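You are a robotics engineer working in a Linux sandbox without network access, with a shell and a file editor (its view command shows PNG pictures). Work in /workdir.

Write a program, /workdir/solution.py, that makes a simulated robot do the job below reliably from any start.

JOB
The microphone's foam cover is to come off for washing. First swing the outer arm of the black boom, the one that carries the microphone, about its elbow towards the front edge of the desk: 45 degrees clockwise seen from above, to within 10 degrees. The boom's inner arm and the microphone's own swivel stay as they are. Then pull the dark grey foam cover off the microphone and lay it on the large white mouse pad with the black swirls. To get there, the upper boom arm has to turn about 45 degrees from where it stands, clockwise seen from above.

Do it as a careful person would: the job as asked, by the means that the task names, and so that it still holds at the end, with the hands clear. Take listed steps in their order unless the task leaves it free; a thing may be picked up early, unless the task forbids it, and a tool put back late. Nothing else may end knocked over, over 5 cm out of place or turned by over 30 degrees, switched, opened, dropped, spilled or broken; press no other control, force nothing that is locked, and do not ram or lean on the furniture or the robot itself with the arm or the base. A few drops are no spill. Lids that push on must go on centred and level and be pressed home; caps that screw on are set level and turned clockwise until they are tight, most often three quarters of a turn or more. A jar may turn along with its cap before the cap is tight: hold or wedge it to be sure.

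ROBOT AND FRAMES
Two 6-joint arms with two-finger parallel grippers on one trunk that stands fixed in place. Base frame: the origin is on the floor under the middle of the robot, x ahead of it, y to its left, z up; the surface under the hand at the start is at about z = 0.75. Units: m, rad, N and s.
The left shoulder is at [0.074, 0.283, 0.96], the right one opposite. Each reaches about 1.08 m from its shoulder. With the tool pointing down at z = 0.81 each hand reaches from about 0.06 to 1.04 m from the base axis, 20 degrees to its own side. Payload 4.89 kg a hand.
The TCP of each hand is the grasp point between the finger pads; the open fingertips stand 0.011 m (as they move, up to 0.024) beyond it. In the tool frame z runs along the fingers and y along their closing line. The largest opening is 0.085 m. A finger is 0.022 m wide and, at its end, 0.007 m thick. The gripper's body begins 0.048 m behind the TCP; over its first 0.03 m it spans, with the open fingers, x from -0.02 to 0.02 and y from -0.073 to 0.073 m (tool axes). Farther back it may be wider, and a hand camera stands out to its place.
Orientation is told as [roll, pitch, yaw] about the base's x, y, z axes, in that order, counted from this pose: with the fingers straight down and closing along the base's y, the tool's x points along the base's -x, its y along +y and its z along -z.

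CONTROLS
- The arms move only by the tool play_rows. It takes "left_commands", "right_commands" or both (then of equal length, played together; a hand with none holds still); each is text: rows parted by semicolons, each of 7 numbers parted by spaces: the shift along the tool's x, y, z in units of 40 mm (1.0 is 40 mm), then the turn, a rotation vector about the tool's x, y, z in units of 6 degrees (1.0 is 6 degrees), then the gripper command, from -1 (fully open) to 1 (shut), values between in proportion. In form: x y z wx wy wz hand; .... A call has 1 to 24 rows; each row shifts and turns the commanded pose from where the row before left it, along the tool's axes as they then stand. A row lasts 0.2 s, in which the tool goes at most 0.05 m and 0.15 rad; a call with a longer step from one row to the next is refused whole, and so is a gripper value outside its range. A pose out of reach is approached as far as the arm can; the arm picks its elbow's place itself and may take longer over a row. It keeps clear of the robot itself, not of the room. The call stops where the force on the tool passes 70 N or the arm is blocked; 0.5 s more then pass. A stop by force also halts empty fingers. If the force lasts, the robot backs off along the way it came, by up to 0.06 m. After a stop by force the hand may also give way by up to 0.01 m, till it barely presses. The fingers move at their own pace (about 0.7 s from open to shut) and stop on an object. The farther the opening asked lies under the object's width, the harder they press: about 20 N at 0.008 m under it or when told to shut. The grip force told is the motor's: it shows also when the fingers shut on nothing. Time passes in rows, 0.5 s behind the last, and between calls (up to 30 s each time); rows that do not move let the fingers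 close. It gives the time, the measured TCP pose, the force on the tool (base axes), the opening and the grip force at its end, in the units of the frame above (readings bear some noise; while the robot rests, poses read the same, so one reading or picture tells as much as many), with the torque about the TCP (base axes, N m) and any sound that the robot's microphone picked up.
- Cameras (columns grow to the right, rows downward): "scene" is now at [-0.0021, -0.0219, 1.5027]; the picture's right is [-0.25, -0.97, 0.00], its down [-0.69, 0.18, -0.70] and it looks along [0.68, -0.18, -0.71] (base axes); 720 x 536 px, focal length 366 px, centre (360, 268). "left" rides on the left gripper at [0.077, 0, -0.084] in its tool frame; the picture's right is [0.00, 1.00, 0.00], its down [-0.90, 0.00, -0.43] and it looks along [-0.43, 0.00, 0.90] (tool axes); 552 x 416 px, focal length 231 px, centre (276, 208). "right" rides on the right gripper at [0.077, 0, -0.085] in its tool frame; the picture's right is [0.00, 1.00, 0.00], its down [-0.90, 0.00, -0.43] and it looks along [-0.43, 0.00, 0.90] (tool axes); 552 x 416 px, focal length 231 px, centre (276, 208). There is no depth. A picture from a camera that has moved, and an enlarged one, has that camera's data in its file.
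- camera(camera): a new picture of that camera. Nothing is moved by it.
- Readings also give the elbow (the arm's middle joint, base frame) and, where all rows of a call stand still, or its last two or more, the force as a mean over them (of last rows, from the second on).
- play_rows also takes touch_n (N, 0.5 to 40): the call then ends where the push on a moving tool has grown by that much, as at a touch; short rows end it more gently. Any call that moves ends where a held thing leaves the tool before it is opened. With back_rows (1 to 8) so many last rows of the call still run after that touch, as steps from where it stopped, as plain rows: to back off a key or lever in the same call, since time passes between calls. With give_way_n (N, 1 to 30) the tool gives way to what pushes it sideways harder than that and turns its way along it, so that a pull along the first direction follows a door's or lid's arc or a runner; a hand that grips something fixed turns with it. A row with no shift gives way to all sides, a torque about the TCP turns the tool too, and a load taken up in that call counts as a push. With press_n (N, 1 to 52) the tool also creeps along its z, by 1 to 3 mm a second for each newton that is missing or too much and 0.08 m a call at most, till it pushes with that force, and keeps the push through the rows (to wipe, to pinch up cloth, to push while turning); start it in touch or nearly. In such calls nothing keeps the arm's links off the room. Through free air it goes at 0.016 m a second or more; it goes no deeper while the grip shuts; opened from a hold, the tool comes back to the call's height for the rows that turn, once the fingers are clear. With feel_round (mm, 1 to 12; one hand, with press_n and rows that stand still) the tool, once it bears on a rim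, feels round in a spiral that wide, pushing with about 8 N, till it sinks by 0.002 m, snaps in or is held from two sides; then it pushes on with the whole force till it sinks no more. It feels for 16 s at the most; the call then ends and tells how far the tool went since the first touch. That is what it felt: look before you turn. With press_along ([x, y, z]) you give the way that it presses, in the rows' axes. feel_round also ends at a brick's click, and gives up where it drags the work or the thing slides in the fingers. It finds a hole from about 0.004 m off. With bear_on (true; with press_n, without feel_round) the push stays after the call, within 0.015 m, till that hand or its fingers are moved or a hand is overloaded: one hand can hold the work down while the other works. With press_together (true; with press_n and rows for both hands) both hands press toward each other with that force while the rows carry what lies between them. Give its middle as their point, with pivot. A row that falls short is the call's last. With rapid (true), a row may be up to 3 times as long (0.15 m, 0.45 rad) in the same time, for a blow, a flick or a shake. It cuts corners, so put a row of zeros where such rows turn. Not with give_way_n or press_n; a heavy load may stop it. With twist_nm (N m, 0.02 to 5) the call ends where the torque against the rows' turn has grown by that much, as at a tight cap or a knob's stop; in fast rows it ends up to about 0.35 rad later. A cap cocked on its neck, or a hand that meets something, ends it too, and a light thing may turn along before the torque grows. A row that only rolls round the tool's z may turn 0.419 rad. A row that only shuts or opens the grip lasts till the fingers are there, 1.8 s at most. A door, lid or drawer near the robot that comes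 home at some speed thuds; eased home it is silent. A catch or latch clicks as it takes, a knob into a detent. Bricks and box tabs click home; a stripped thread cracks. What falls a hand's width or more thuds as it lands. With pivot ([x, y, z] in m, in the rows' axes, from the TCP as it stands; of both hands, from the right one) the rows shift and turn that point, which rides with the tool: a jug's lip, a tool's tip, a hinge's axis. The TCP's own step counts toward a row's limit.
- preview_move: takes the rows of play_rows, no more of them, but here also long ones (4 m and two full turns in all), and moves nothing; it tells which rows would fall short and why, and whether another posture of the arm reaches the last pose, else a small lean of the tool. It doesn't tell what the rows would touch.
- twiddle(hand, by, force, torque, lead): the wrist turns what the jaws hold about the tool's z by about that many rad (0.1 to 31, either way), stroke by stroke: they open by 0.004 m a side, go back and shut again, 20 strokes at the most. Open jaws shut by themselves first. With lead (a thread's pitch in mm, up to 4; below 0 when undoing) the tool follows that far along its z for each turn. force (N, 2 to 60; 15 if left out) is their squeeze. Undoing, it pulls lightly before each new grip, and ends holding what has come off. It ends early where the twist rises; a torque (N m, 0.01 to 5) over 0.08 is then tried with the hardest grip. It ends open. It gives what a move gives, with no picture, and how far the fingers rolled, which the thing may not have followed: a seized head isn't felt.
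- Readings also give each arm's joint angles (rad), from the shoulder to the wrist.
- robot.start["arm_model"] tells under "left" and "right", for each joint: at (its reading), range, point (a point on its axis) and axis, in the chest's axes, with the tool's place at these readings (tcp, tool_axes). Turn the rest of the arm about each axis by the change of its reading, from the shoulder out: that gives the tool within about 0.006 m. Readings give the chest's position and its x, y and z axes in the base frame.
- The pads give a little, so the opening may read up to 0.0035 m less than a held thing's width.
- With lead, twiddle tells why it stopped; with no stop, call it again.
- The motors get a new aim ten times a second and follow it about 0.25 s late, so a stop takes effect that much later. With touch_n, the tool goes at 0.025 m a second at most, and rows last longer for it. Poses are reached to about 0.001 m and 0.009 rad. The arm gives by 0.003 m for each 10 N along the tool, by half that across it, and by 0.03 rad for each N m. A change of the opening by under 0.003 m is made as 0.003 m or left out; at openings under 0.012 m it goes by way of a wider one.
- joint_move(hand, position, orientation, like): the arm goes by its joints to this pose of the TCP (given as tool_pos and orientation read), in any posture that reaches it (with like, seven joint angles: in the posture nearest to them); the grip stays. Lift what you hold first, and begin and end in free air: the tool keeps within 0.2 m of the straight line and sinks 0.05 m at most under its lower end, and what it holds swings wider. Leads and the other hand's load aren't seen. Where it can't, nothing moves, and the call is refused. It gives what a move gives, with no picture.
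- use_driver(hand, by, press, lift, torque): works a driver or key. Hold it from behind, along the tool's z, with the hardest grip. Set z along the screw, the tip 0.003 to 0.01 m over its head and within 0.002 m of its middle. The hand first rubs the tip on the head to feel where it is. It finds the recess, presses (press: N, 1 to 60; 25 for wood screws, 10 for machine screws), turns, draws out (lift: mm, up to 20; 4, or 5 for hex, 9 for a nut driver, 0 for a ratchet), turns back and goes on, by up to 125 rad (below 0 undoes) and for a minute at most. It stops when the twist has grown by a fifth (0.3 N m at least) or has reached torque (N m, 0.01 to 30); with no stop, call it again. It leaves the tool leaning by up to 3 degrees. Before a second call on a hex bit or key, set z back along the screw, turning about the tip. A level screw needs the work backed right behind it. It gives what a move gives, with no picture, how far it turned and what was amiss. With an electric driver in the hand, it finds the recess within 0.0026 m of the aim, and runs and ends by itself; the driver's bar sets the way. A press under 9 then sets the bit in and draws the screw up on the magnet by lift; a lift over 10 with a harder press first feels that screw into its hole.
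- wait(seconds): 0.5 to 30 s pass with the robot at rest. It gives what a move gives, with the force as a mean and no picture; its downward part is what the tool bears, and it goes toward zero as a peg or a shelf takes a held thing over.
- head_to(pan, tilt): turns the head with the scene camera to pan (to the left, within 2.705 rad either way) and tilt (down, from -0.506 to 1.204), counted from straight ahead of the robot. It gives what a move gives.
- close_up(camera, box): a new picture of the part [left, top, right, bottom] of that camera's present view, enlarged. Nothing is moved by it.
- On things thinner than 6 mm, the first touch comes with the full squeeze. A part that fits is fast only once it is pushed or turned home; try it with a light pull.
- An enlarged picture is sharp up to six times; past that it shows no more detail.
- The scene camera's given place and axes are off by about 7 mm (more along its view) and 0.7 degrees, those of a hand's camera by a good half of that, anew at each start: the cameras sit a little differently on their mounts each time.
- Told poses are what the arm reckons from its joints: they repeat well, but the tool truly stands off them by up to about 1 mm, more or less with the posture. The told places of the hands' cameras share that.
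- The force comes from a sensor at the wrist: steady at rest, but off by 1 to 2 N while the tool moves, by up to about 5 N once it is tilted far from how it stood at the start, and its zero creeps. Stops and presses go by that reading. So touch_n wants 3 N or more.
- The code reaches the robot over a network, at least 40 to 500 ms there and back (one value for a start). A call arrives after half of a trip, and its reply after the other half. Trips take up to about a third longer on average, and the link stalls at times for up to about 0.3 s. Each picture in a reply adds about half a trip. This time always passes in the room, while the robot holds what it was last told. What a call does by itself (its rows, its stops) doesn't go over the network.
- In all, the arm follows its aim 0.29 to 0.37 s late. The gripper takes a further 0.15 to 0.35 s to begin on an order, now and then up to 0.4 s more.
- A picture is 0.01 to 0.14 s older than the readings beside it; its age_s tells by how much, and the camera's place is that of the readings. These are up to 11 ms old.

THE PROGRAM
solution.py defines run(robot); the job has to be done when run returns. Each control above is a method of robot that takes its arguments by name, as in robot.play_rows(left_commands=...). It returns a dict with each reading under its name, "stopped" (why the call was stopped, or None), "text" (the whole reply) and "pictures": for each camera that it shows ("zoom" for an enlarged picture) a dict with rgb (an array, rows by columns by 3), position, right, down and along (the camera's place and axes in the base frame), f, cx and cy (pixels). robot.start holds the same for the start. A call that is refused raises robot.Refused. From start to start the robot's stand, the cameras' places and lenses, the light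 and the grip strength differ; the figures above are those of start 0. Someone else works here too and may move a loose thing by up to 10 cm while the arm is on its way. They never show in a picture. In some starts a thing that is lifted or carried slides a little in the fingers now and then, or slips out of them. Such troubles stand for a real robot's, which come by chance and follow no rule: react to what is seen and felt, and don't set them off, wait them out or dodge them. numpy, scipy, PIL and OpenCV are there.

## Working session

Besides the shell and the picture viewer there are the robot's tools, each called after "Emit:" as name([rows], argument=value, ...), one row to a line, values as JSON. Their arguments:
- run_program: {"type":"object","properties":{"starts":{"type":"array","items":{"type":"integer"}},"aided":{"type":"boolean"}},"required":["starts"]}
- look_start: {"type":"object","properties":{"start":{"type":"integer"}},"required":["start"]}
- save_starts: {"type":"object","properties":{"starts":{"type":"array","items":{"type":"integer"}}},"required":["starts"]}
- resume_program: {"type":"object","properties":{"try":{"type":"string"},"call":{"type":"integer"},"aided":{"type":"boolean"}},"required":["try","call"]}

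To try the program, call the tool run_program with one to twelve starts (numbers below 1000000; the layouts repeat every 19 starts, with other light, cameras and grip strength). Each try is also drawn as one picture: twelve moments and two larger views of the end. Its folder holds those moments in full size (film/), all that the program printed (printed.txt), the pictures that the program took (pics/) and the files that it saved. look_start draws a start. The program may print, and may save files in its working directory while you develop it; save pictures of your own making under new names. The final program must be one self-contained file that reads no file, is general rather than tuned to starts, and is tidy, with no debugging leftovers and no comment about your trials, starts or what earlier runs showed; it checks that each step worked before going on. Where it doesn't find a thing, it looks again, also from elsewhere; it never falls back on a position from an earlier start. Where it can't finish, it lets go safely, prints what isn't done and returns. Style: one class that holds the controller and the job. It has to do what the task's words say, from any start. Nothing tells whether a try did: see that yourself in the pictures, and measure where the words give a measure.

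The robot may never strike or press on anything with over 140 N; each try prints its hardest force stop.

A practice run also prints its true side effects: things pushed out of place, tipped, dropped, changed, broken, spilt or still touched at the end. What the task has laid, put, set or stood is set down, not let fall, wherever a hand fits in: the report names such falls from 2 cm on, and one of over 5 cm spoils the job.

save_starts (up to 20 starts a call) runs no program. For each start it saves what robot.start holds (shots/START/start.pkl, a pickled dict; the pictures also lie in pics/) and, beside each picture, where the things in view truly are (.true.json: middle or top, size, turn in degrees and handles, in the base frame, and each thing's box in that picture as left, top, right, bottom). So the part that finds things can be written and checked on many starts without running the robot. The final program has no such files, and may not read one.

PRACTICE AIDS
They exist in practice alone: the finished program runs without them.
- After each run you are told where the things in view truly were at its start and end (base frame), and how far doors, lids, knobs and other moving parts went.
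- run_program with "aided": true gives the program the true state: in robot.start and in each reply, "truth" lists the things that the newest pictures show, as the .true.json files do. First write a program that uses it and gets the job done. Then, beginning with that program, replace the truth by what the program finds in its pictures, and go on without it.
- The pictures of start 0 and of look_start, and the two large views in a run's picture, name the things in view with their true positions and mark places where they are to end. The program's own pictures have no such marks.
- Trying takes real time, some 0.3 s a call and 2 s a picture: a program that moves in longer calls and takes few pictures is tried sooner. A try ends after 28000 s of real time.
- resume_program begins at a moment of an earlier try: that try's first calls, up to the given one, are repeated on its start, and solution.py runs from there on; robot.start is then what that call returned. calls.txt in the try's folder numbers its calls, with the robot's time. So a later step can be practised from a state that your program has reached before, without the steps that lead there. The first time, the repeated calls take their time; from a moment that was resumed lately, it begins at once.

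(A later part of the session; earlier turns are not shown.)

Emit:
run_program(starts=[4,6,10], aided=true)

```text
start 4: the program ran to its end; ended at 112 s after 59 calls; force stops 0; side effects: mic foam was dropped, not set down; picture: runs/011_start4/film.png
truly, at the start (base frame, m): upper boom arm middle [0.721, 0.202, 0.902], turned to 0.0 degrees (shut 0.0, open 60.0); foam windscreen middle [0.61, -0.026, 1.011], turned -88.0 degrees; mouse pad surface top [0.71, -0.359, 0.754], turned -90.0 degrees; share call key middle [0.584, 0.45, 1.174], slid to -0.0 (shut 0.0, open 0.002); cam on deck key middle [0.699, 0.372, 1.229], slid to -0.0 (shut 0.0, open 0.002); alert deck key middle [0.702, 0.376, 1.206], slid to -0.0 (shut 0.0, open 0.002); key light deck key middle [0.695, 0.367, 1.253], slid to -0.0 (shut 0.0, open 0.002); go live deck key middle [0.706, 0.381, 1.182], slid to -0.0 (shut 0.0, open 0.002); guest deck key middle [0.691, 0.363, 1.277], slid to -0.0 (shut 0.0, open 0.002); starting deck key middle [0.687, 0.358, 1.301], slid to -0.0 (shut 0.0, open 0.002); cam off deck key middle [0.718, 0.357, 1.23], slid to -0.0 (shut 0.0, open 0.002); quiet deck key middle [0.722, 0.361, 1.206], slid to -0.0 (shut 0.0, open 0.002); fill light deck key middle [0.714, 0.352, 1.253], slid to -0.0 (shut 0.0, open 0.002); end live deck key middle [0.726, 0.366, 1.182], slid to -0.0 (shut 0.0, open 0.002); desk deck key middle [0.711, 0.348, 1.277], slid to -0.0 (shut 0.0, open 0.002); chat deck key middle [0.707, 0.343, 1.301], slid to -0.0 (shut 0.0, open 0.002)
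truly, at the end (base frame, m): upper boom arm middle [0.642, 0.324, 0.902], turned to 44.4 degrees (shut 0.0, open 60.0); foam windscreen middle [0.316, 0.296, 0.779], turned 102.0 degrees; mouse pad surface top [0.71, -0.359, 0.754], turned -90.0 degrees; join call key middle [0.583, 0.451, 1.218], slid to -0.0 (shut 0.0, open 0.002); mute call key middle [0.583, 0.451, 1.193], slid to -0.0 (shut 0.0, open 0.002); leave call key middle [0.592, 0.426, 1.219], slid to -0.0 (shut 0.0, open 0.002); share call key middle [0.584, 0.45, 1.174], slid to -0.0 (shut 0.0, open 0.002); hand call key middle [0.593, 0.425, 1.194], slid to -0.0 (shut 0.0, open 0.002); next call key middle [0.593, 0.425, 1.175], slid to -0.0 (shut 0.0, open 0.002); key light dial middle [0.628, 0.393, 1.307], turned to 200.0 degrees (shut 0.0, open 270.0); fill light dial middle [0.633, 0.399, 1.276], turned to 200.0 degrees (shut 0.0, open 270.0); script speed dial middle [0.638, 0.405, 1.245], turned to 200.0 degrees (shut 0.0, open 270.0); stream volume dial middle [0.643, 0.411, 1.214], turned to 200.0 degrees (shut 0.0, open 270.0); alert volume dial middle [0.648, 0.417, 1.183], turned to 200.0 degrees (shut 0.0, open 270.0); starting deck key middle [0.687, 0.358, 1.301], slid to -0.0 (shut 0.0, open 0.002); guest deck key middle [0.691, 0.363, 1.277], slid to -0.0 (shut 0.0, open 0.002)
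truly, parts that move: upper boom arm turns from 0 (shut) to 60 (open) degrees: 0 at the start, 0 to 44.4 on the way, 44.4 at the end; share call key slides from 0 (shut) to 2 (open) mm: -0 at the start, -0 to -0 on the way, -0 at the end; cam on deck key slides from 0 (shut) to 2 (open) mm: -0 at the start, -0 to -0 on the way, -0 at the end; alert deck key slides from 0 (shut) to 2 (open) mm: -0 at the start, -0 to -0 on the way, -0 at the end; key light deck key slides from 0 (shut) to 2 (open) mm: -0 at the start, -0 to -0 on the way, -0 at the end; go live deck key slides from 0 (shut) to 2 (open) mm: -0 at the start, -0 to -0 on the way, -0 at the end; guest deck key slides from 0 (shut) to 2 (open) mm: -0 at the start, -0 to -0 on the way, -0 at the end; starting deck key slides from 0 (shut) to 2 (open) mm: -0 at the start, -0 to -0 on the way, -0 at the end
Stopped: the foam cover lies where the hand cannot take it. Not done: laying the foam cover on the mouse pad.

start 6: the program ran to its end; ended at 127 s after 60 calls; force stops 0; side effects: none; picture: runs/011_start6/film.png
truly, at the start (base frame, m): upper boom arm middle [0.721, 0.202, 0.902], turned to 0.0 degrees (shut 0.0, open 60.0); foam windscreen middle [0.61, -0.026, 1.011], turned -88.0 degrees; mouse pad surface top [0.71, -0.359, 0.754], turned -90.0 degrees; share call key middle [0.584, 0.45, 1.174], slid to -0.0 (shut 0.0, open 0.002); next call key middle [0.593, 0.425, 1.175], slid to -0.0 (shut 0.0, open 0.002); hand call key middle [0.593, 0.425, 1.194], slid to -0.0 (shut 0.0, open 0.002); leave call key middle [0.592, 0.426, 1.219], slid to -0.0 (shut 0.0, open 0.002); alert volume dial middle [0.648, 0.417, 1.183], turned to 200.0 degrees (shut 0.0, open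 270.0); stream volume dial middle [0.643, 0.411, 1.214], turned to 200.0 degrees (shut 0.0, open 270.0); script speed dial middle [0.638, 0.405, 1.245], turned to 200.0 degrees (shut 0.0, open 270.0); fill light dial middle [0.633, 0.399, 1.276], turned to 200.0 degrees (shut 0.0, open 270.0); key light dial middle [0.628, 0.393, 1.307], turned to 200.0 degrees (shut 0.0, open 270.0); go live deck key middle [0.706, 0.381, 1.182], slid to -0.0 (shut 0.0, open 0.002); alert deck key middle [0.702, 0.376, 1.206], slid to -0.0 (shut 0.0, open 0.002); cam on deck key middle [0.699, 0.372, 1.229], slid to -0.0 (shut 0.0, open 0.002); key light deck key middle [0.695, 0.367, 1.253], slid to -0.0 (shut 0.0, open 0.002)
truly, at the end (base frame, m): upper boom arm middle [0.644, 0.325, 0.902], turned to 44.9 degrees (shut 0.0, open 60.0); foam windscreen middle [0.274, 0.443, 0.779], turned 58.0 degrees; mouse pad surface top [0.71, -0.359, 0.754], turned -90.0 degrees; join call key middle [0.583, 0.451, 1.218], slid to -0.0 (shut 0.0, open 0.002); mute call key middle [0.583, 0.451, 1.193], slid to -0.0 (shut 0.0, open 0.002); leave call key middle [0.592, 0.426, 1.219], slid to -0.0 (shut 0.0, open 0.002); share call key middle [0.584, 0.45, 1.174], slid to -0.0 (shut 0.0, open 0.002); hand call key middle [0.593, 0.425, 1.194], slid to -0.0 (shut 0.0, open 0.002); next call key middle [0.593, 0.425, 1.175], slid to -0.0 (shut 0.0, open 0.002); fill light dial middle [0.633, 0.399, 1.276], turned to 200.0 degrees (shut 0.0, open 270.0); key light dial middle [0.628, 0.393, 1.307], turned to 200.0 degrees (shut 0.0, open 270.0); script speed dial middle [0.638, 0.405, 1.245], turned to 200.0 degrees (shut 0.0, open 270.0); stream volume dial middle [0.643, 0.411, 1.214],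 turned to 200.0 degrees (shut 0.0, open 270.0); alert volume dial middle [0.648, 0.417, 1.183], turned to 200.0 degrees (shut 0.0, open 270.0); microphone middle [0.426, 0.228, 0.953], turned to -0.0 degrees (shut 0.0, open -45.0); starting deck key middle [0.687, 0.358, 1.301], slid to -0.0 (shut 0.0, open 0.002)
truly, parts that move: upper boom arm turns from 0 (shut) to 60 (open) degrees: 0 at the start, 0 to 45 on the way, 44.9 at the end; share call key slides from 0 (shut) to 2 (open) mm: -0 at the start, -0 to -0 on the way, -0 at the end; next call key slides from 0 (shut) to 2 (open) mm: -0 at the start, -0 to -0 on the way, -0 at the end; hand call key slides from 0 (shut) to 2 (open) mm: -0 at the start, -0 to -0 on the way, -0 at the end; leave call key slides from 0 (shut) to 2 (open) mm: -0 at the start, -0 to -0 on the way, -0 at the end; alert volume dial turns from 0 (shut) to 270 (open) degrees: 200 at the start, 200 to 200 on the way, 200 at the end; stream volume dial turns from 0 (shut) to 270 (open) degrees: 200 at the start, 200 to 200 on the way, 200 at the end; script speed dial turns from 0 (shut) to 270 (open) degrees: 200 at the start, 200 to 200 on the way, 200 at the end
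Stopped: the foam cover lies where the hand cannot take it. Not done: laying the foam cover on the mouse pad.

start 10: the program ran to its end; ended at 149 s after 82 calls; force stops 0; side effects: none; picture: runs/011_start10/film.png
truly, at the start (base frame, m): upper boom arm middle [0.721, 0.202, 0.902], turned to 0.0 degrees (shut 0.0, open 60.0); foam windscreen middle [0.61, -0.026, 1.011], turned -88.0 degrees; mouse pad surface top [0.71, -0.359, 0.754], turned -90.0 degrees; next call key middle [0.593, 0.425, 1.175], slid to -0.0 (shut 0.0, open 0.002); share call key middle [0.584, 0.45, 1.174], slid to -0.0 (shut 0.0, open 0.002); stream volume dial middle [0.643, 0.411, 1.214], turned to 200.0 degrees (shut 0.0, open 270.0); script speed dial middle [0.638, 0.405, 1.245], turned to 200.0 degrees (shut 0.0, open 270.0); fill light dial middle [0.633, 0.399, 1.276], turned to 200.0 degrees (shut 0.0, open 270.0); key light dial middle [0.628, 0.393, 1.307], turned to 200.0 degrees (shut 0.0, open 270.0); cam on deck key middle [0.699, 0.372, 1.229], slid to -0.0 (shut 0.0, open 0.002); alert deck key middle [0.702, 0.376, 1.206], slid to -0.0 (shut 0.0, open 0.002); key light deck key middle [0.695, 0.367, 1.253], slid to -0.0 (shut 0.0, open 0.002); go live deck key middle [0.706, 0.381, 1.182], slid to -0.0 (shut 0.0, open 0.002); guest deck key middle [0.691, 0.363, 1.277], slid to -0.0 (shut 0.0, open 0.002); starting deck key middle [0.687, 0.358, 1.301], slid to -0.0 (shut 0.0, open 0.002); cam off deck key middle [0.718, 0.357, 1.23], slid to -0.0 (shut 0.0, open 0.002)
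truly, at the end (base frame, m): upper boom arm middle [0.644, 0.323, 0.902], turned to 44.3 degrees (shut 0.0, open 60.0); foam windscreen middle [0.662, -0.394, 0.783], turned -47.0 degrees; mouse pad surface top [0.71, -0.359, 0.754], turned -90.0 degrees; join call key middle [0.583, 0.451, 1.218], slid to -0.0 (shut 0.0, open 0.002); mute call key middle [0.583, 0.451, 1.193], slid to -0.0 (shut 0.0, open 0.002); leave call key middle [0.592, 0.426, 1.219], slid to -0.0 (shut 0.0, open 0.002); share call key middle [0.584, 0.45, 1.174], slid to -0.0 (shut 0.0, open 0.002); hand call key middle [0.593, 0.425, 1.194], slid to -0.0 (shut 0.0, open 0.002); next call key middle [0.593, 0.425, 1.175], slid to -0.0 (shut 0.0, open 0.002); key light dial middle [0.628, 0.393, 1.307], turned to 200.0 degrees (shut 0.0, open 270.0); fill light dial middle [0.633, 0.399, 1.276], turned to 200.0 degrees (shut 0.0, open 270.0); script speed dial middle [0.638, 0.405, 1.245], turned to 200.0 degrees (shut 0.0, open 270.0); stream volume dial middle [0.643, 0.411, 1.214], turned to 200.0 degrees (shut 0.0, open 270.0); alert volume dial middle [0.648, 0.417, 1.183], turned to 200.0 degrees (shut 0.0, open 270.0); starting deck key middle [0.687, 0.358, 1.301], slid to -0.0 (shut 0.0, open 0.002); guest deck key middle [0.691, 0.363, 1.277], slid to -0.0 (shut 0.0, open 0.002)
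truly, parts that move: upper boom arm turns from 0 (shut) to 60 (open) degrees: 0 at the start, 0 to 44.6 on the way, 44.3 at the end; next call key slides from 0 (shut) to 2 (open) mm: -0 at the start, -0 to -0 on the way, -0 at the end; share call key slides from 0 (shut) to 2 (open) mm: -0 at the start, -0 to -0 on the way, -0 at the end; stream volume dial turns from 0 (shut) to 270 (open) degrees: 200 at the start, 200 to 200 on the way, 200 at the end; script speed dial turns from 0 (shut) to 270 (open) degrees: 200 at the start, 200 to 200 on the way, 200 at the end; fill light dial turns from 0 (shut) to 270 (open) degrees: 200 at the start, 200 to 200 on the way, 200 at the end; key light dial turns from 0 (shut) to 270 (open) degrees: 200 at the start, 200 to 200 on the way, 200 at the end; cam on deck key slides from 0 (shut) to 2 (open) mm: -0 at the start, -0 to -0 on the way, -0 at the end
Done: the boom's outer arm is swung, and the foam cover lies on the mouse pad.
```

```bash
cd /workdir && cp final.py solution.py
```

```text
(no output)
```

Emit:
run_program(starts=[19,20,21,22,23,24,25,26,27,28,29,30])

```text
start 19: the program ran to its end; ended at 131 s after 57 calls; force stops 0; side effects: none; picture: runs/012_start19/film.png
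truly, at the start (base frame, m): upper boom arm middle [0.771, 0.102, 0.902], turned to 0.0 degrees (shut 0.0, open 60.0); foam windscreen middle [0.66, -0.125, 1.011], turned -88.0 degrees; mouse pad surface top [0.76, -0.459, 0.754], turned -90.0 degrees; join call key middle [0.633, 0.351, 1.218], slid to -0.0 (shut 0.0, open 0.002); leave call key middle [0.642, 0.326, 1.219], slid to -0.0 (shut 0.0, open 0.002); mute call key middle [0.633, 0.351, 1.193], slid to -0.0 (shut 0.0, open 0.002); hand call key middle [0.643, 0.325, 1.194], slid to -0.0 (shut 0.0, open 0.002); share call key middle [0.633, 0.35, 1.174], slid to -0.0 (shut 0.0, open 0.002); next call key middle [0.643, 0.325, 1.175], slid to -0.0 (shut 0.0, open 0.002); key light dial middle [0.678, 0.293, 1.307], turned to 200.0 degrees (shut 0.0, open 270.0); fill light dial middle [0.683, 0.299, 1.276], turned to 200.0 degrees (shut 0.0, open 270.0); script speed dial middle [0.688, 0.305, 1.245], turned to 200.0 degrees (shut 0.0, open 270.0); stream volume dial middle [0.693, 0.311, 1.214], turned to 200.0 degrees (shut 0.0, open 270.0); alert volume dial middle [0.698, 0.317, 1.183], turned to 200.0 degrees (shut 0.0, open 270.0); starting deck key middle [0.737, 0.258, 1.301], slid to -0.0 (shut 0.0, open 0.002); guest deck key middle [0.741, 0.263, 1.277], slid to -0.0 (shut 0.0, open 0.002)
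truly, at the end (base frame, m): upper boom arm middle [0.692, 0.229, 0.902], turned to 46.0 degrees (shut 0.0, open 60.0); foam windscreen middle [0.682, -0.511, 0.783], turned 133.0 degrees; mouse pad surface top [0.76, -0.459, 0.754], turned -90.0 degrees; join call key middle [0.633, 0.351, 1.218], slid to -0.0 (shut 0.0, open 0.002); mute call key middle [0.633, 0.351, 1.193], slid to -0.0 (shut 0.0, open 0.002); share call key middle [0.633, 0.35, 1.174], slid to -0.0 (shut 0.0, open 0.002); leave call key middle [0.642, 0.326, 1.219], slid to -0.0 (shut 0.0, open 0.002); hand call key middle [0.643, 0.325, 1.194], slid to -0.0 (shut 0.0, open 0.002); next call key middle [0.643, 0.325, 1.175], slid to -0.0 (shut 0.0, open 0.002); fill light dial middle [0.683, 0.299, 1.276], turned to 200.0 degrees (shut 0.0, open 270.0); key light dial middle [0.678, 0.293, 1.307], turned to 200.0 degrees (shut 0.0, open 270.0); script speed dial middle [0.688, 0.305, 1.245], turned to 200.0 degrees (shut 0.0, open 270.0); stream volume dial middle [0.693, 0.311, 1.214], turned to 200.0 degrees (shut 0.0, open 270.0); alert volume dial middle [0.698, 0.317, 1.183], turned to 200.0 degrees (shut 0.0, open 270.0); microphone middle [0.472, 0.136, 0.953], turned to -0.0 degrees (shut 0.0, open -45.0); guest deck key middle [0.741, 0.263, 1.277], slid to -0.0 (shut 0.0, open 0.002)
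truly, parts that move: upper boom arm turns from 0 (shut) to 60 (open) degrees: 0 at the start, 0 to 46.1 on the way, 46 at the end; join call key slides from 0 (shut) to 2 (open) mm: -0 at the start, -0 to -0 on the way, -0 at the end; leave call key slides from 0 (shut) to 2 (open) mm: -0 at the start, -0 to -0 on the way, -0 at the end; mute call key slides from 0 (shut) to 2 (open) mm: -0 at the start, -0 to -0 on the way, -0 at the end; hand call key slides from 0 (shut) to 2 (open) mm: -0 at the start, -0 to -0 on the way, -0 at the end; share call key slides from 0 (shut) to 2 (open) mm: -0 at the start, -0 to -0 on the way, -0 at the end; next call key slides from 0 (shut) to 2 (open) mm: -0 at the start, -0 to -0 on the way, -0 at the end; key light dial turns from 0 (shut) to 270 (open) degrees: 200 at the start, 200 to 200 on the way, 200 at the end
Done: the boom's outer arm is swung, and the foam cover lies on the mouse pad.

start 20: the program ran to its end; ended at 111 s after 57 calls; force stops 0; side effects: none; picture: runs/012_start20/film.png
truly, at the start (base frame, m): upper boom arm middle [0.721, 0.202, 0.902], turned to 0.0 degrees (shut 0.0, open 60.0); foam windscreen middle [0.61, -0.026, 1.011], turned -88.0 degrees; mouse pad surface top [0.71, -0.359, 0.754], turned -90.0 degrees; leave call key middle [0.592, 0.426, 1.219], slid to -0.0 (shut 0.0, open 0.002); hand call key middle [0.593, 0.425, 1.194], slid to -0.0 (shut 0.0, open 0.002); mute call key middle [0.583, 0.451, 1.193], slid to -0.0 (shut 0.0, open 0.002); next call key middle [0.593, 0.425, 1.175], slid to -0.0 (shut 0.0, open 0.002); share call key middle [0.584, 0.45, 1.174], slid to -0.0 (shut 0.0, open 0.002); fill light dial middle [0.633, 0.399, 1.276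], turned to 200.0 degrees (shut 0.0, open 270.0); script speed dial middle [0.638, 0.405, 1.245], turned to 200.0 degrees (shut 0.0, open 270.0); key light dial middle [0.628, 0.393, 1.307], turned to 200.0 degrees (shut 0.0, open 270.0); stream volume dial middle [0.643, 0.411, 1.214], turned to 200.0 degrees (shut 0.0, open 270.0); alert volume dial middle [0.648, 0.417, 1.183], turned to 200.0 degrees (shut 0.0, open 270.0); key light deck key middle [0.695, 0.367, 1.253], slid to -0.0 (shut 0.0, open 0.002); guest deck key middle [0.691, 0.363, 1.277], slid to -0.0 (shut 0.0, open 0.002); cam on deck key middle [0.699, 0.372, 1.229], slid to -0.0 (shut 0.0, open 0.002)
truly, at the end (base frame, m): upper boom arm middle [0.642, 0.324, 0.902], turned to 44.4 degrees (shut 0.0, open 60.0); foam windscreen middle [0.656, -0.411, 0.783], turned 132.0 degrees; mouse pad surface top [0.71, -0.359, 0.754], turned -90.0 degrees; join call key middle [0.583, 0.451, 1.218], slid to -0.0 (shut 0.0, open 0.002); mute call key middle [0.583, 0.451, 1.193], slid to -0.0 (shut 0.0, open 0.002); leave call key middle [0.592, 0.426, 1.219], slid to -0.0 (shut 0.0, open 0.002); share call key middle [0.584, 0.45, 1.174], slid to -0.0 (shut 0.0, open 0.002); hand call key middle [0.593, 0.425, 1.194], slid to -0.0 (shut 0.0, open 0.002); next call key middle [0.593, 0.425, 1.175], slid to -0.0 (shut 0.0, open 0.002); key light dial middle [0.628, 0.393, 1.307], turned to 200.0 degrees (shut 0.0, open 270.0); fill light dial middle [0.633, 0.399, 1.276], turned to 200.0 degrees (shut 0.0, open 270.0); script speed dial middle [0.638, 0.405, 1.245], turned to 200.0 degrees (shut 0.0, open 270.0); stream volume dial middle [0.643, 0.411, 1.214], turned to 200.0 degrees (shut 0.0, open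 270.0); alert volume dial middle [0.648, 0.417, 1.183], turned to 200.0 degrees (shut 0.0, open 270.0); microphone middle [0.424, 0.226, 0.953], turned to -0.1 degrees (shut 0.0, open -45.0); starting deck key middle [0.687, 0.358, 1.301], slid to -0.0 (shut 0.0, open 0.002)
truly, parts that move: upper boom arm turns from 0 (shut) to 60 (open) degrees: 0 at the start, 0 to 44.7 on the way, 44.4 at the end; leave call key slides from 0 (shut) to 2 (open) mm: -0 at the start, -0 to -0 on the way, -0 at the end; hand call key slides from 0 (shut) to 2 (open) mm: -0 at the start, -0 to -0 on the way, -0 at the end; mute call key slides from 0 (shut) to 2 (open) mm: -0 at the start, -0 to -0 on the way, -0 at the end; next call key slides from 0 (shut) to 2 (open) mm: -0 at the start, -0 to -0 on the way, -0 at the end; share call key slides from 0 (shut) to 2 (open) mm: -0 at the start, -0 to -0 on the way, -0 at the end; fill light dial turns from 0 (shut) to 270 (open) degrees: 200 at the start, 200 to 200 on the way, 200 at the end; script speed dial turns from 0 (shut) to 270 (open) degrees: 200 at the start, 200 to 200 on the way, 200 at the end
Done: the boom's outer arm is swung, and the foam cover lies on the mouse pad.

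start 21: the program ran to its end; ended at 116 s after 57 calls; force stops 0; side effects: none; picture: runs/012_start21/film.png
truly, at the start (base frame, m): upper boom arm middle [0.721, 0.152, 0.902], turned to 0.0 degrees (shut 0.0, open 60.0); foam windscreen middle [0.61, -0.075, 1.011], turned -88.0 degrees; mouse pad surface top [0.71, -0.409, 0.754], turned -90.0 degrees; hand call key middle [0.593, 0.375, 1.194], slid to -0.0 (shut 0.0, open 0.002); next call key middle [0.593, 0.375, 1.175], slid to -0.0 (shut 0.0, open 0.002); share call key middle [0.583, 0.4, 1.174], slid to -0.0 (shut 0.0, open 0.002); key light deck key middle [0.695, 0.317, 1.253], slid to -0.0 (shut 0.0, open 0.002); cam on deck key middle [0.699, 0.322, 1.229], slid to -0.0 (shut 0.0, open 0.002); guest deck key middle [0.691, 0.313, 1.277], slid to -0.0 (shut 0.0, open 0.002); alert deck key middle [0.702, 0.326, 1.206], slid to -0.0 (shut 0.0, open 0.002); starting deck key middle [0.687, 0.308, 1.301], slid to -0.0 (shut 0.0, open 0.002); fill light deck key middle [0.714, 0.302, 1.253], slid to -0.0 (shut 0.0, open 0.002); cam off deck key middle [0.718, 0.307, 1.23], slid to -0.0 (shut 0.0, open 0.002); desk deck key middle [0.711, 0.298, 1.277], slid to -0.0 (shut 0.0, open 0.002); quiet deck key middle [0.722, 0.312, 1.206], slid to -0.0 (shut 0.0, open 0.002); chat deck key middle [0.707, 0.293, 1.301], slid to -0.0 (shut 0.0, open 0.002)
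truly, at the end (base frame, m): upper boom arm middle [0.643, 0.274, 0.902], turned to 44.6 degrees (shut 0.0, open 60.0); foam windscreen middle [0.661, -0.448, 0.783], turned -48.0 degrees; mouse pad surface top [0.71, -0.409, 0.754], turned -90.0 degrees; join call key middle [0.583, 0.401, 1.218], slid to -0.0 (shut 0.0, open 0.002); mute call key middle [0.583, 0.401, 1.193], slid to -0.0 (shut 0.0, open 0.002); share call key middle [0.583, 0.4, 1.174], slid to -0.0 (shut 0.0, open 0.002); leave call key middle [0.592, 0.376, 1.219], slid to -0.0 (shut 0.0, open 0.002); hand call key middle [0.593, 0.375, 1.194], slid to -0.0 (shut 0.0, open 0.002); next call key middle [0.593, 0.375, 1.175], slid to -0.0 (shut 0.0, open 0.002); fill light dial middle [0.633, 0.349, 1.276], turned to 200.0 degrees (shut 0.0, open 270.0); key light dial middle [0.628, 0.343, 1.307], turned to 200.0 degrees (shut 0.0, open 270.0); script speed dial middle [0.638, 0.355, 1.245], turned to 200.0 degrees (shut 0.0, open 270.0); stream volume dial middle [0.643, 0.361, 1.214], turned to 200.0 degrees (shut 0.0, open 270.0); alert volume dial middle [0.648, 0.367, 1.183], turned to 200.0 degrees (shut 0.0, open 270.0); guest deck key middle [0.691, 0.313, 1.277], slid to -0.0 (shut 0.0, open 0.002); starting deck key middle [0.687, 0.308, 1.301], slid to -0.0 (shut 0.0, open 0.002)
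truly, parts that move: upper boom arm turns from 0 (shut) to 60 (open) degrees: 0 at the start, 0 to 45.1 on the way, 44.6 at the end; hand call key slides from 0 (shut) to 2 (open) mm: -0 at the start, -0 to -0 on the way, -0 at the end; next call key slides from 0 (shut) to 2 (open) mm: -0 at the start, -0 to -0 on the way, -0 at the end; share call key slides from 0 (shut) to 2 (open) mm: -0 at the start, -0 to -0 on the way, -0 at the end; key light deck key slides from 0 (shut) to 2 (open) mm: -0 at the start, -0 to -0 on the way, -0 at the end; cam on deck key slides from 0 (shut) to 2 (open) mm: -0 at the start, -0 to -0 on the way, -0 at the end; guest deck key slides from 0 (shut) to 2 (open) mm: -0 at the start, -0 to -0 on the way, -0 at the end; alert deck key slides from 0 (shut) to 2 (open) mm: -0 at the start, -0 to -0 on the way, -0 at the end
Done: the boom's outer arm is swung, and the foam cover lies on the mouse pad.

start 22: the program ran to its end; ended at 115 s after 57 calls; force stops 0; side effects: none; picture: runs/012_start22/film.png
truly, at the start (base frame, m): upper boom arm middle [0.771, 0.102, 0.902], turned to 0.0 degrees (shut 0.0, open 60.0); foam windscreen middle [0.66, -0.126, 1.011], turned -88.0 degrees; mouse pad surface top [0.76, -0.459, 0.754], turned -90.0 degrees; share call key middle [0.634, 0.35, 1.174], slid to -0.0 (shut 0.0, open 0.002); next call key middle [0.643, 0.325, 1.175], slid to -0.0 (shut 0.0, open 0.002); script speed dial middle [0.688, 0.305, 1.245], turned to 200.0 degrees (shut 0.0, open 270.0); fill light dial middle [0.683, 0.299, 1.276], turned to 200.0 degrees (shut 0.0, open 270.0); stream volume dial middle [0.693, 0.311, 1.214], turned to 200.0 degrees (shut 0.0, open 270.0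); key light dial middle [0.678, 0.293, 1.307], turned to 200.0 degrees (shut 0.0, open 270.0); alert volume dial middle [0.698, 0.317, 1.183], turned to 200.0 degrees (shut 0.0, open 270.0); key light deck key middle [0.745, 0.267, 1.253], slid to -0.0 (shut 0.0, open 0.002); guest deck key middle [0.741, 0.263, 1.277], slid to -0.0 (shut 0.0, open 0.002); cam on deck key middle [0.749, 0.272, 1.229], slid to -0.0 (shut 0.0, open 0.002); starting deck key middle [0.737, 0.258, 1.301], slid to -0.0 (shut 0.0, open 0.002); alert deck key middle [0.752, 0.276, 1.206], slid to -0.0 (shut 0.0, open 0.002); microphone middle [0.687, -0.121, 0.953], turned to -0.0 degrees (shut 0.0, open -45.0)
truly, at the end (base frame, m): upper boom arm middle [0.692, 0.226, 0.902], turned to 45.1 degrees (shut 0.0, open 60.0); foam windscreen middle [0.692, -0.507, 0.783], turned 133.0 degrees; mouse pad surface top [0.76, -0.459, 0.754], turned -90.0 degrees; join call key middle [0.633, 0.351, 1.218], slid to -0.0 (shut 0.0, open 0.002); mute call key middle [0.633, 0.351, 1.193], slid to -0.0 (shut 0.0, open 0.002); share call key middle [0.634, 0.35, 1.174], slid to -0.0 (shut 0.0, open 0.002); leave call key middle [0.642, 0.326, 1.219], slid to -0.0 (shut 0.0, open 0.002); hand call key middle [0.643, 0.325, 1.194], slid to -0.0 (shut 0.0, open 0.002); next call key middle [0.643, 0.325, 1.175], slid to -0.0 (shut 0.0, open 0.002); fill light dial middle [0.683, 0.299, 1.276], turned to 200.0 degrees (shut 0.0, open 270.0); key light dial middle [0.678, 0.293, 1.307], turned to 200.0 degrees (shut 0.0, open 270.0); script speed dial middle [0.688, 0.305, 1.245], turned to 200.0 degrees (shut 0.0, open 270.0); stream volume dial middle [0.693, 0.311, 1.214], turned to 200.0 degrees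 (shut 0.0, open 270.0); alert volume dial middle [0.698, 0.317, 1.183], turned to 200.0 degrees (shut 0.0, open 270.0); microphone middle [0.474, 0.13, 0.953], turned to 0.0 degrees (shut 0.0, open -45.0); guest deck key middle [0.741, 0.263, 1.277], slid to -0.0 (shut 0.0, open 0.002)
truly, parts that move: upper boom arm turns from 0 (shut) to 60 (open) degrees: 0 at the start, 0 to 45.5 on the way, 45.1 at the end; share call key slides from 0 (shut) to 2 (open) mm: -0 at the start, -0 to -0 on the way, -0 at the end; next call key slides from 0 (shut) to 2 (open) mm: -0 at the start, -0 to -0 on the way, -0 at the end; script speed dial turns from 0 (shut) to 270 (open) degrees: 200 at the start, 200 to 200 on the way, 200 at the end; fill light dial turns from 0 (shut) to 270 (open) degrees: 200 at the start, 200 to 200 on the way, 200 at the end; stream volume dial turns from 0 (shut) to 270 (open) degrees: 200 at the start, 200 to 200 on the way, 200 at the end; key light dial turns from 0 (shut) to 270 (open) degrees: 200 at the start, 200 to 200 on the way, 200 at the end; alert volume dial turns from 0 (shut) to 270 (open) degrees: 200 at the start, 200 to 200 on the way, 200 at the end
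Done: the boom's outer arm is swung, and the foam cover lies on the mouse pad.

start 23: the program ran to its end; ended at 116 s after 57 calls; force stops 0; side effects: none; picture: runs/012_start23/film.png
truly, at the start (base frame, m): upper boom arm middle [0.721, 0.202, 0.902], turned to 0.0 degrees (shut 0.0, open 60.0); foam windscreen middle [0.61, -0.026, 1.011], turned -88.0 degrees; mouse pad surface top [0.71, -0.359, 0.754], turned -90.0 degrees; leave call key middle [0.592, 0.426, 1.219], slid to -0.0 (shut 0.0, open 0.002); hand call key middle [0.593, 0.425, 1.194], slid to -0.0 (shut 0.0, open 0.002); next call key middle [0.593, 0.425, 1.175], slid to -0.0 (shut 0.0, open 0.002); mute call key middle [0.583, 0.451, 1.193], slid to -0.0 (shut 0.0, open 0.002); share call key middle [0.584, 0.45, 1.174], slid to -0.0 (shut 0.0, open 0.002); fill light dial middle [0.633, 0.399, 1.276], turned to 200.0 degrees (shut 0.0, open 270.0); script speed dial middle [0.638, 0.405, 1.245], turned to 200.0 degrees (shut 0.0, open 270.0); key light dial middle [0.628, 0.393, 1.307], turned to 200.0 degrees (shut 0.0, open 270.0); alert volume dial middle [0.648, 0.417, 1.183], turned to 200.0 degrees (shut 0.0, open 270.0); guest deck key middle [0.691, 0.363, 1.277], slid to -0.0 (shut 0.0, open 0.002); key light deck key middle [0.695, 0.367, 1.253], slid to -0.0 (shut 0.0, open 0.002); starting deck key middle [0.687, 0.358, 1.301], slid to -0.0 (shut 0.0, open 0.002); cam on deck key middle [0.699, 0.372, 1.229], slid to -0.0 (shut 0.0, open 0.002)
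truly, at the end (base frame, m): upper boom arm middle [0.643, 0.324, 0.902], turned to 44.7 degrees (shut 0.0, open 60.0); foam windscreen middle [0.649, -0.408, 0.783], turned 132.0 degrees; mouse pad surface top [0.71, -0.359, 0.754], turned -90.0 degrees; join call key middle [0.583, 0.451, 1.218], slid to -0.0 (shut 0.0, open 0.002); mute call key middle [0.583, 0.451, 1.193], slid to -0.0 (shut 0.0, open 0.002); leave call key middle [0.592, 0.426, 1.219], slid to -0.0 (shut 0.0, open 0.002); share call key middle [0.584, 0.45, 1.174], slid to -0.0 (shut 0.0, open 0.002); hand call key middle [0.593, 0.425, 1.194], slid to -0.0 (shut 0.0, open 0.002); next call key middle [0.593, 0.425, 1.175], slid to -0.0 (shut 0.0, open 0.002); key light dial middle [0.628, 0.393, 1.307], turned to 200.0 degrees (shut 0.0, open 270.0); fill light dial middle [0.633, 0.399, 1.276], turned to 200.0 degrees (shut 0.0, open 270.0); script speed dial middle [0.638, 0.405, 1.245], turned to 200.0 degrees (shut 0.0, open 270.0); stream volume dial middle [0.643, 0.411, 1.214], turned to 200.0 degrees (shut 0.0, open 270.0); alert volume dial middle [0.648, 0.417, 1.183], turned to 200.0 degrees (shut 0.0, open 270.0); starting deck key middle [0.687, 0.358, 1.301], slid to -0.0 (shut 0.0, open 0.002); guest deck key middle [0.691, 0.363, 1.277], slid to -0.0 (shut 0.0, open 0.002)
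truly, parts that move: upper boom arm turns from 0 (shut) to 60 (open) degrees: 0 at the start, 0 to 44.9 on the way, 44.7 at the end; leave call key slides from 0 (shut) to 2 (open) mm: -0 at the start, -0 to -0 on the way, -0 at the end; hand call key slides from 0 (shut) to 2 (open) mm: -0 at the start, -0 to -0 on the way, -0 at the end; next call key slides from 0 (shut) to 2 (open) mm: -0 at the start, -0 to -0 on the way, -0 at the end; mute call key slides from 0 (shut) to 2 (open) mm: -0 at the start, -0 to -0 on the way, -0 at the end; share call key slides from 0 (shut) to 2 (open) mm: -0 at the start, -0 to -0 on the way, -0 at the end; fill light dial turns from 0 (shut) to 270 (open) degrees: 200 at the start, 200 to 200 on the way, 200 at the end; script speed dial turns from 0 (shut) to 270 (open) degrees: 200 at the start, 200 to 200 on the way, 200 at the end
Done: the boom's outer arm is swung, and the foam cover lies on the mouse pad.

start 24: the program ran to its end; ended at 129 s after 57 calls; force stops 0; side effects: none; picture: runs/012_start24/film.png
truly, at the start (base frame, m): upper boom arm middle [0.721, 0.152, 0.902], turned to 0.0 degrees (shut 0.0, open 60.0); foam windscreen middle [0.61, -0.076, 1.011], turned -88.0 degrees; mouse pad surface top [0.71, -0.409, 0.754], turned -90.0 degrees; join call key middle [0.583, 0.401, 1.218], slid to -0.0 (shut 0.0, open 0.002); leave call key middle [0.592, 0.376, 1.219], slid to -0.0 (shut 0.0, open 0.002); mute call key middle [0.583, 0.401, 1.193], slid to -0.0 (shut 0.0, open 0.002); hand call key middle [0.593, 0.375, 1.194], slid to -0.0 (shut 0.0, open 0.002); share call key middle [0.584, 0.4, 1.174], slid to -0.0 (shut 0.0, open 0.002); next call key middle [0.593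, 0.375, 1.175], slid to -0.0 (shut 0.0, open 0.002); key light dial middle [0.628, 0.343, 1.307], turned to 200.0 degrees (shut 0.0, open 270.0); fill light dial middle [0.633, 0.349, 1.276], turned to 200.0 degrees (shut 0.0, open 270.0); script speed dial middle [0.638, 0.355, 1.245], turned to 200.0 degrees (shut 0.0, open 270.0); stream volume dial middle [0.643, 0.361, 1.214], turned to 200.0 degrees (shut 0.0, open 270.0); alert volume dial middle [0.648, 0.367, 1.183], turned to 200.0 degrees (shut 0.0, open 270.0); starting deck key middle [0.687, 0.308, 1.301], slid to -0.0 (shut 0.0, open 0.002); guest deck key middle [0.691, 0.313, 1.277], slid to -0.0 (shut 0.0, open 0.002)
truly, at the end (base frame, m): upper boom arm middle [0.644, 0.275, 0.902], turned to 44.7 degrees (shut 0.0, open 60.0); foam windscreen middle [0.648, -0.467, 0.783], turned 133.0 degrees; mouse pad surface top [0.71, -0.409, 0.754], turned -90.0 degrees; join call key middle [0.583, 0.401, 1.218], slid to -0.0 (shut 0.0, open 0.002); mute call key middle [0.583, 0.401, 1.193], slid to -0.0 (shut 0.0, open 0.002); share call key middle [0.584, 0.4, 1.174], slid to -0.0 (shut 0.0, open 0.002); leave call key middle [0.592, 0.376, 1.219], slid to -0.0 (shut 0.0, open 0.002); hand call key middle [0.593, 0.375, 1.194], slid to -0.0 (shut 0.0, open 0.002); next call key middle [0.593, 0.375, 1.175], slid to -0.0 (shut 0.0, open 0.002); fill light dial middle [0.633, 0.349, 1.276], turned to 200.0 degrees (shut 0.0, open 270.0); key light dial middle [0.628, 0.343, 1.307], turned to 200.0 degrees (shut 0.0, open 270.0); script speed dial middle [0.638, 0.355, 1.245], turned to 200.0 degrees (shut 0.0, open 270.0); stream volume dial middle [0.643, 0.361, 1.214], turned to 200.0 degrees (shut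 0.0, open 270.0); alert volume dial middle [0.648, 0.367, 1.183], turned to 200.0 degrees (shut 0.0, open 270.0); guest deck key middle [0.691, 0.313, 1.277], slid to -0.0 (shut 0.0, open 0.002); starting deck key middle [0.687, 0.308, 1.301], slid to -0.0 (shut 0.0, open 0.002)
truly, parts that move: upper boom arm turns from 0 (shut) to 60 (open) degrees: 0 at the start, 0 to 44.9 on the way, 44.7 at the end; join call key slides from 0 (shut) to 2 (open) mm: -0 at the start, -0 to -0 on the way, -0 at the end; leave call key slides from 0 (shut) to 2 (open) mm: -0 at the start, -0 to -0 on the way, -0 at the end; mute call key slides from 0 (shut) to 2 (open) mm: -0 at the start, -0 to -0 on the way, -0 at the end; hand call key slides from 0 (shut) to 2 (open) mm: -0 at the start, -0 to -0 on the way, -0 at the end; share call key slides from 0 (shut) to 2 (open) mm: -0 at the start, -0 to -0 on the way, -0 at the end; next call key slides from 0 (shut) to 2 (open) mm: -0 at the start, -0 to -0 on the way, -0 at the end; key light dial turns from 0 (shut) to 270 (open) degrees: 200 at the start, 200 to 200 on the way, 200 at the end
Done: the boom's outer arm is swung, and the foam cover lies on the mouse pad.

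start 25: the program ran to its end; ended at 120 s after 57 calls; force stops 0; side effects: none; picture: runs/012_start25/film.png
truly, at the start (base frame, m): upper boom arm middle [0.721, 0.202, 0.902], turned to 0.0 degrees (shut 0.0, open 60.0); foam windscreen middle [0.61, -0.026, 1.011], turned -88.0 degrees; mouse pad surface top [0.71, -0.359, 0.754], turned -90.0 degrees; next call key middle [0.593, 0.425, 1.175], slid to -0.0 (shut 0.0, open 0.002); hand call key middle [0.593, 0.425, 1.194], slid to -0.0 (shut 0.0, open 0.002); mute call key middle [0.583, 0.451, 1.193], slid to -0.0 (shut 0.0, open 0.002); leave call key middle [0.592, 0.426, 1.219], slid to -0.0 (shut 0.0, open 0.002); join call key middle [0.583, 0.451, 1.218], slid to -0.0 (shut 0.0, open 0.002); stream volume dial middle [0.643, 0.411, 1.214], turned to 200.0 degrees (shut 0.0, open 270.0); script speed dial middle [0.638, 0.405, 1.245], turned to 200.0 degrees (shut 0.0, open 270.0); alert volume dial middle [0.648, 0.417, 1.183], turned to 200.0 degrees (shut 0.0, open 270.0); fill light dial middle [0.633, 0.399, 1.276], turned to 200.0 degrees (shut 0.0, open 270.0); key light dial middle [0.628, 0.393, 1.307], turned to 200.0 degrees (shut 0.0, open 270.0); cam on deck key middle [0.699, 0.372, 1.229], slid to -0.0 (shut 0.0, open 0.002); alert deck key middle [0.702, 0.376, 1.206], slid to -0.0 (shut 0.0, open 0.002); key light deck key middle [0.695, 0.367, 1.253], slid to -0.0 (shut 0.0, open 0.002)
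truly, at the end (base frame, m): upper boom arm middle [0.643, 0.326, 0.902], turned to 45.3 degrees (shut 0.0, open 60.0); foam windscreen middle [0.654, -0.408, 0.783], turned 132.0 degrees; mouse pad surface top [0.71, -0.359, 0.754], turned -90.0 degrees; join call key middle [0.583, 0.451, 1.218], slid to -0.0 (shut 0.0, open 0.002); mute call key middle [0.583, 0.451, 1.193], slid to -0.0 (shut 0.0, open 0.002); leave call key middle [0.592, 0.426, 1.219], slid to -0.0 (shut 0.0, open 0.002); share call key middle [0.584, 0.45, 1.174], slid to -0.0 (shut 0.0, open 0.002); hand call key middle [0.593, 0.425, 1.194], slid to -0.0 (shut 0.0, open 0.002); next call key middle [0.593, 0.425, 1.175], slid to -0.0 (shut 0.0, open 0.002); key light dial middle [0.628, 0.393, 1.307], turned to 200.0 degrees (shut 0.0, open 270.0); fill light dial middle [0.633, 0.399, 1.276], turned to 200.0 degrees (shut 0.0, open 270.0); script speed dial middle [0.638, 0.405, 1.245], turned to 200.0 degrees (shut 0.0, open 270.0); stream volume dial middle [0.643, 0.411, 1.214], turned to 200.0 degrees (shut 0.0, open 270.0); alert volume dial middle [0.648, 0.417, 1.183], turned to 200.0 degrees (shut 0.0, open 270.0); microphone middle [0.424, 0.231, 0.953], turned to 0.0 degrees (shut 0.0, open -45.0); starting deck key middle [0.687, 0.358, 1.301], slid to -0.0 (shut 0.0, open 0.002)
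truly, parts that move: upper boom arm turns from 0 (shut) to 60 (open) degrees: 0 at the start, 0 to 45.4 on the way, 45.3 at the end; next call key slides from 0 (shut) to 2 (open) mm: -0 at the start, -0 to -0 on the way, -0 at the end; hand call key slides from 0 (shut) to 2 (open) mm: -0 at the start, -0 to -0 on the way, -0 at the end; mute call key slides from 0 (shut) to 2 (open) mm: -0 at the start, -0 to -0 on the way, -0 at the end; leave call key slides from 0 (shut) to 2 (open) mm: -0 at the start, -0 to -0 on the way, -0 at the end; join call key slides from 0 (shut) to 2 (open) mm: -0 at the start, -0 to -0 on the way, -0 at the end; stream volume dial turns from 0 (shut) to 270 (open) degrees: 200 at the start, 200 to 200 on the way, 200 at the end; script speed dial turns from 0 (shut) to 270 (open) degrees: 200 at the start, 200 to 200 on the way, 200 at the end
Done: the boom's outer arm is swung, and the foam cover lies on the mouse pad.

start 26: the program ran to its end; ended at 127 s after 57 calls; force stops 0; side effects: none; picture: runs/012_start26/film.png
truly, at the start (base frame, m): upper boom arm middle [0.721, 0.152, 0.902], turned to 0.0 degrees (shut 0.0, open 60.0); foam windscreen middle [0.61, -0.075, 1.011], turned -88.0 degrees; mouse pad surface top [0.71, -0.409, 0.754], turned -90.0 degrees; hand call key middle [0.593, 0.375, 1.194], slid to -0.0 (shut 0.0, open 0.002); next call key middle [0.593, 0.375, 1.175], slid to -0.0 (shut 0.0, open 0.002); join call key middle [0.583, 0.401, 1.218], slid to -0.0 (shut 0.0, open 0.002); share call key middle [0.583, 0.4, 1.174], slid to -0.0 (shut 0.0, open 0.002); script speed dial middle [0.638, 0.355, 1.245], turned to 200.0 degrees (shut 0.0, open 270.0); fill light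 dial middle [0.633, 0.349, 1.276], turned to 200.0 degrees (shut 0.0, open 270.0); key light dial middle [0.628, 0.343, 1.307], turned to 200.0 degrees (shut 0.0, open 270.0); cam on deck key middle [0.699, 0.322, 1.229], slid to -0.0 (shut 0.0, open 0.002); key light deck key middle [0.695, 0.317, 1.253], slid to -0.0 (shut 0.0, open 0.002); alert deck key middle [0.702, 0.326, 1.206], slid to -0.0 (shut 0.0, open 0.002); guest deck key middle [0.691, 0.313, 1.277], slid to -0.0 (shut 0.0, open 0.002); go live deck key middle [0.706, 0.331, 1.182], slid to -0.0 (shut 0.0, open 0.002); starting deck key middle [0.687, 0.308, 1.301], slid to -0.0 (shut 0.0, open 0.002)
truly, at the end (base frame, m): upper boom arm middle [0.644, 0.273, 0.902], turned to 44.3 degrees (shut 0.0, open 60.0); foam windscreen middle [0.632, -0.459, 0.783], turned 132.0 degrees; mouse pad surface top [0.71, -0.409, 0.754], turned -90.0 degrees; join call key middle [0.583, 0.401, 1.218], slid to -0.0 (shut 0.0, open 0.002); mute call key middle [0.583, 0.401, 1.193], slid to -0.0 (shut 0.0, open 0.002); share call key middle [0.583, 0.4, 1.174], slid to -0.0 (shut 0.0, open 0.002); leave call key middle [0.592, 0.376, 1.219], slid to -0.0 (shut 0.0, open 0.002); hand call key middle [0.593, 0.375, 1.194], slid to -0.0 (shut 0.0, open 0.002); next call key middle [0.593, 0.375, 1.175], slid to -0.0 (shut 0.0, open 0.002); fill light dial middle [0.633, 0.349, 1.276], turned to 200.0 degrees (shut 0.0, open 270.0); key light dial middle [0.628, 0.343, 1.307], turned to 200.0 degrees (shut 0.0, open 270.0); script speed dial middle [0.638, 0.355, 1.245], turned to 200.0 degrees (shut 0.0, open 270.0); stream volume dial middle [0.643, 0.361, 1.214], turned to 200.0 degrees (shut 0.0, open 270.0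); alert volume dial middle [0.648, 0.367, 1.183], turned to 200.0 degrees (shut 0.0, open 270.0); guest deck key middle [0.691, 0.313, 1.277], slid to -0.0 (shut 0.0, open 0.002); starting deck key middle [0.687, 0.308, 1.301], slid to -0.0 (shut 0.0, open 0.002)
truly, parts that move: upper boom arm turns from 0 (shut) to 60 (open) degrees: 0 at the start, 0 to 44.3 on the way, 44.3 at the end; hand call key slides from 0 (shut) to 2 (open) mm: -0 at the start, -0 to -0 on the way, -0 at the end; next call key slides from 0 (shut) to 2 (open) mm: -0 at the start, -0 to -0 on the way, -0 at the end; join call key slides from 0 (shut) to 2 (open) mm: -0 at the start, -0 to -0 on the way, -0 at the end; share call key slides from 0 (shut) to 2 (open) mm: -0 at the start, -0 to -0 on the way, -0 at the end; script speed dial turns from 0 (shut) to 270 (open) degrees: 200 at the start, 200 to 200 on the way, 200 at the end; fill light dial turns from 0 (shut) to 270 (open) degrees: 200 at the start, 200 to 200 on the way, 200 at the end; key light dial turns from 0 (shut) to 270 (open) degrees: 200 at the start, 200 to 200 on the way, 200 at the end
Done: the boom's outer arm is swung, and the foam cover lies on the mouse pad.

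start 27: the program ran to its end; ended at 130 s after 57 calls; force stops 0; side effects: none; picture: runs/012_start27/film.png
truly, at the start (base frame, m): upper boom arm middle [0.721, 0.202, 0.902], turned to 0.0 degrees (shut 0.0, open 60.0); foam windscreen middle [0.61, -0.026, 1.011], turned -88.0 degrees; mouse pad surface top [0.71, -0.359, 0.754], turned -90.0 degrees; leave call key middle [0.592, 0.426, 1.219], slid to -0.0 (shut 0.0, open 0.002); join call key middle [0.583, 0.451, 1.218], slid to -0.0 (shut 0.0, open 0.002); hand call key middle [0.593, 0.425, 1.194], slid to -0.0 (shut 0.0, open 0.002); mute call key middle [0.583, 0.451, 1.193], slid to -0.0 (shut 0.0, open 0.002); next call key middle [0.593, 0.425, 1.175], slid to -0.0 (shut 0.0, open 0.002); share call key middle [0.584, 0.45, 1.174], slid to -0.0 (shut 0.0, open 0.002); key light dial middle [0.628, 0.393, 1.307], turned to 200.0 degrees (shut 0.0, open 270.0); fill light dial middle [0.633, 0.399, 1.276], turned to 200.0 degrees (shut 0.0, open 270.0); script speed dial middle [0.638, 0.405, 1.245], turned to 200.0 degrees (shut 0.0, open 270.0); stream volume dial middle [0.643, 0.411, 1.214], turned to 200.0 degrees (shut 0.0, open 270.0); alert volume dial middle [0.648, 0.417, 1.183], turned to 200.0 degrees (shut 0.0, open 270.0); starting deck key middle [0.687, 0.358, 1.301], slid to -0.0 (shut 0.0, open 0.002); guest deck key middle [0.691, 0.363, 1.277], slid to -0.0 (shut 0.0, open 0.002)
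truly, at the end (base frame, m): upper boom arm middle [0.643, 0.329, 0.902], turned to 46.0 degrees (shut 0.0, open 60.0); foam windscreen middle [0.638, -0.418, 0.783], turned -48.0 degrees; mouse pad surface top [0.71, -0.359, 0.754], turned -90.0 degrees; join call key middle [0.583, 0.451, 1.218], slid to -0.0 (shut 0.0, open 0.002); mute call key middle [0.583, 0.451, 1.193], slid to -0.0 (shut 0.0, open 0.002); leave call key middle [0.592, 0.426, 1.219], slid to -0.0 (shut 0.0, open 0.002); share call key middle [0.584, 0.45, 1.174], slid to -0.0 (shut 0.0, open 0.002); hand call key middle [0.593, 0.425, 1.194], slid to -0.0 (shut 0.0, open 0.002); next call key middle [0.593, 0.425, 1.175], slid to -0.0 (shut 0.0, open 0.002); key light dial middle [0.628, 0.393, 1.307], turned to 200.0 degrees (shut 0.0, open 270.0); fill light dial middle [0.633, 0.399, 1.276], turned to 200.0 degrees (shut 0.0, open 270.0); script speed dial middle [0.638, 0.405, 1.245], turned to 200.0 degrees (shut 0.0, open 270.0); stream volume dial middle [0.643, 0.411, 1.214], turned to 200.0 degrees (shut 0.0, open 270.0); alert volume dial middle [0.648, 0.417, 1.183], turned to 200.0 degrees (shut 0.0, open 270.0); microphone middle [0.424, 0.235, 0.953], turned to 0.1 degrees (shut 0.0, open -45.0); starting deck key middle [0.687, 0.358, 1.301], slid to -0.0 (shut 0.0, open 0.002)
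truly, parts that move: upper boom arm turns from 0 (shut) to 60 (open) degrees: 0 at the start, 0 to 46 on the way, 46 at the end; leave call key slides from 0 (shut) to 2 (open) mm: -0 at the start, -0 to -0 on the way, -0 at the end; join call key slides from 0 (shut) to 2 (open) mm: -0 at the start, -0 to -0 on the way, -0 at the end; hand call key slides from 0 (shut) to 2 (open) mm: -0 at the start, -0 to -0 on the way, -0 at the end; mute call key slides from 0 (shut) to 2 (open) mm: -0 at the start, -0 to -0 on the way, -0 at the end; next call key slides from 0 (shut) to 2 (open) mm: -0 at the start, -0 to -0 on the way, -0 at the end; share call key slides from 0 (shut) to 2 (open) mm: -0 at the start, -0 to -0 on the way, -0 at the end; key light dial turns from 0 (shut) to 270 (open) degrees: 200 at the start, 200 to 200 on the way, 200 at the end
Done: the boom's outer arm is swung, and the foam cover lies on the mouse pad.

start 28: the program ran to its end; ended at 113 s after 57 calls; force stops 0; side effects: none; picture: runs/012_start28/film.png
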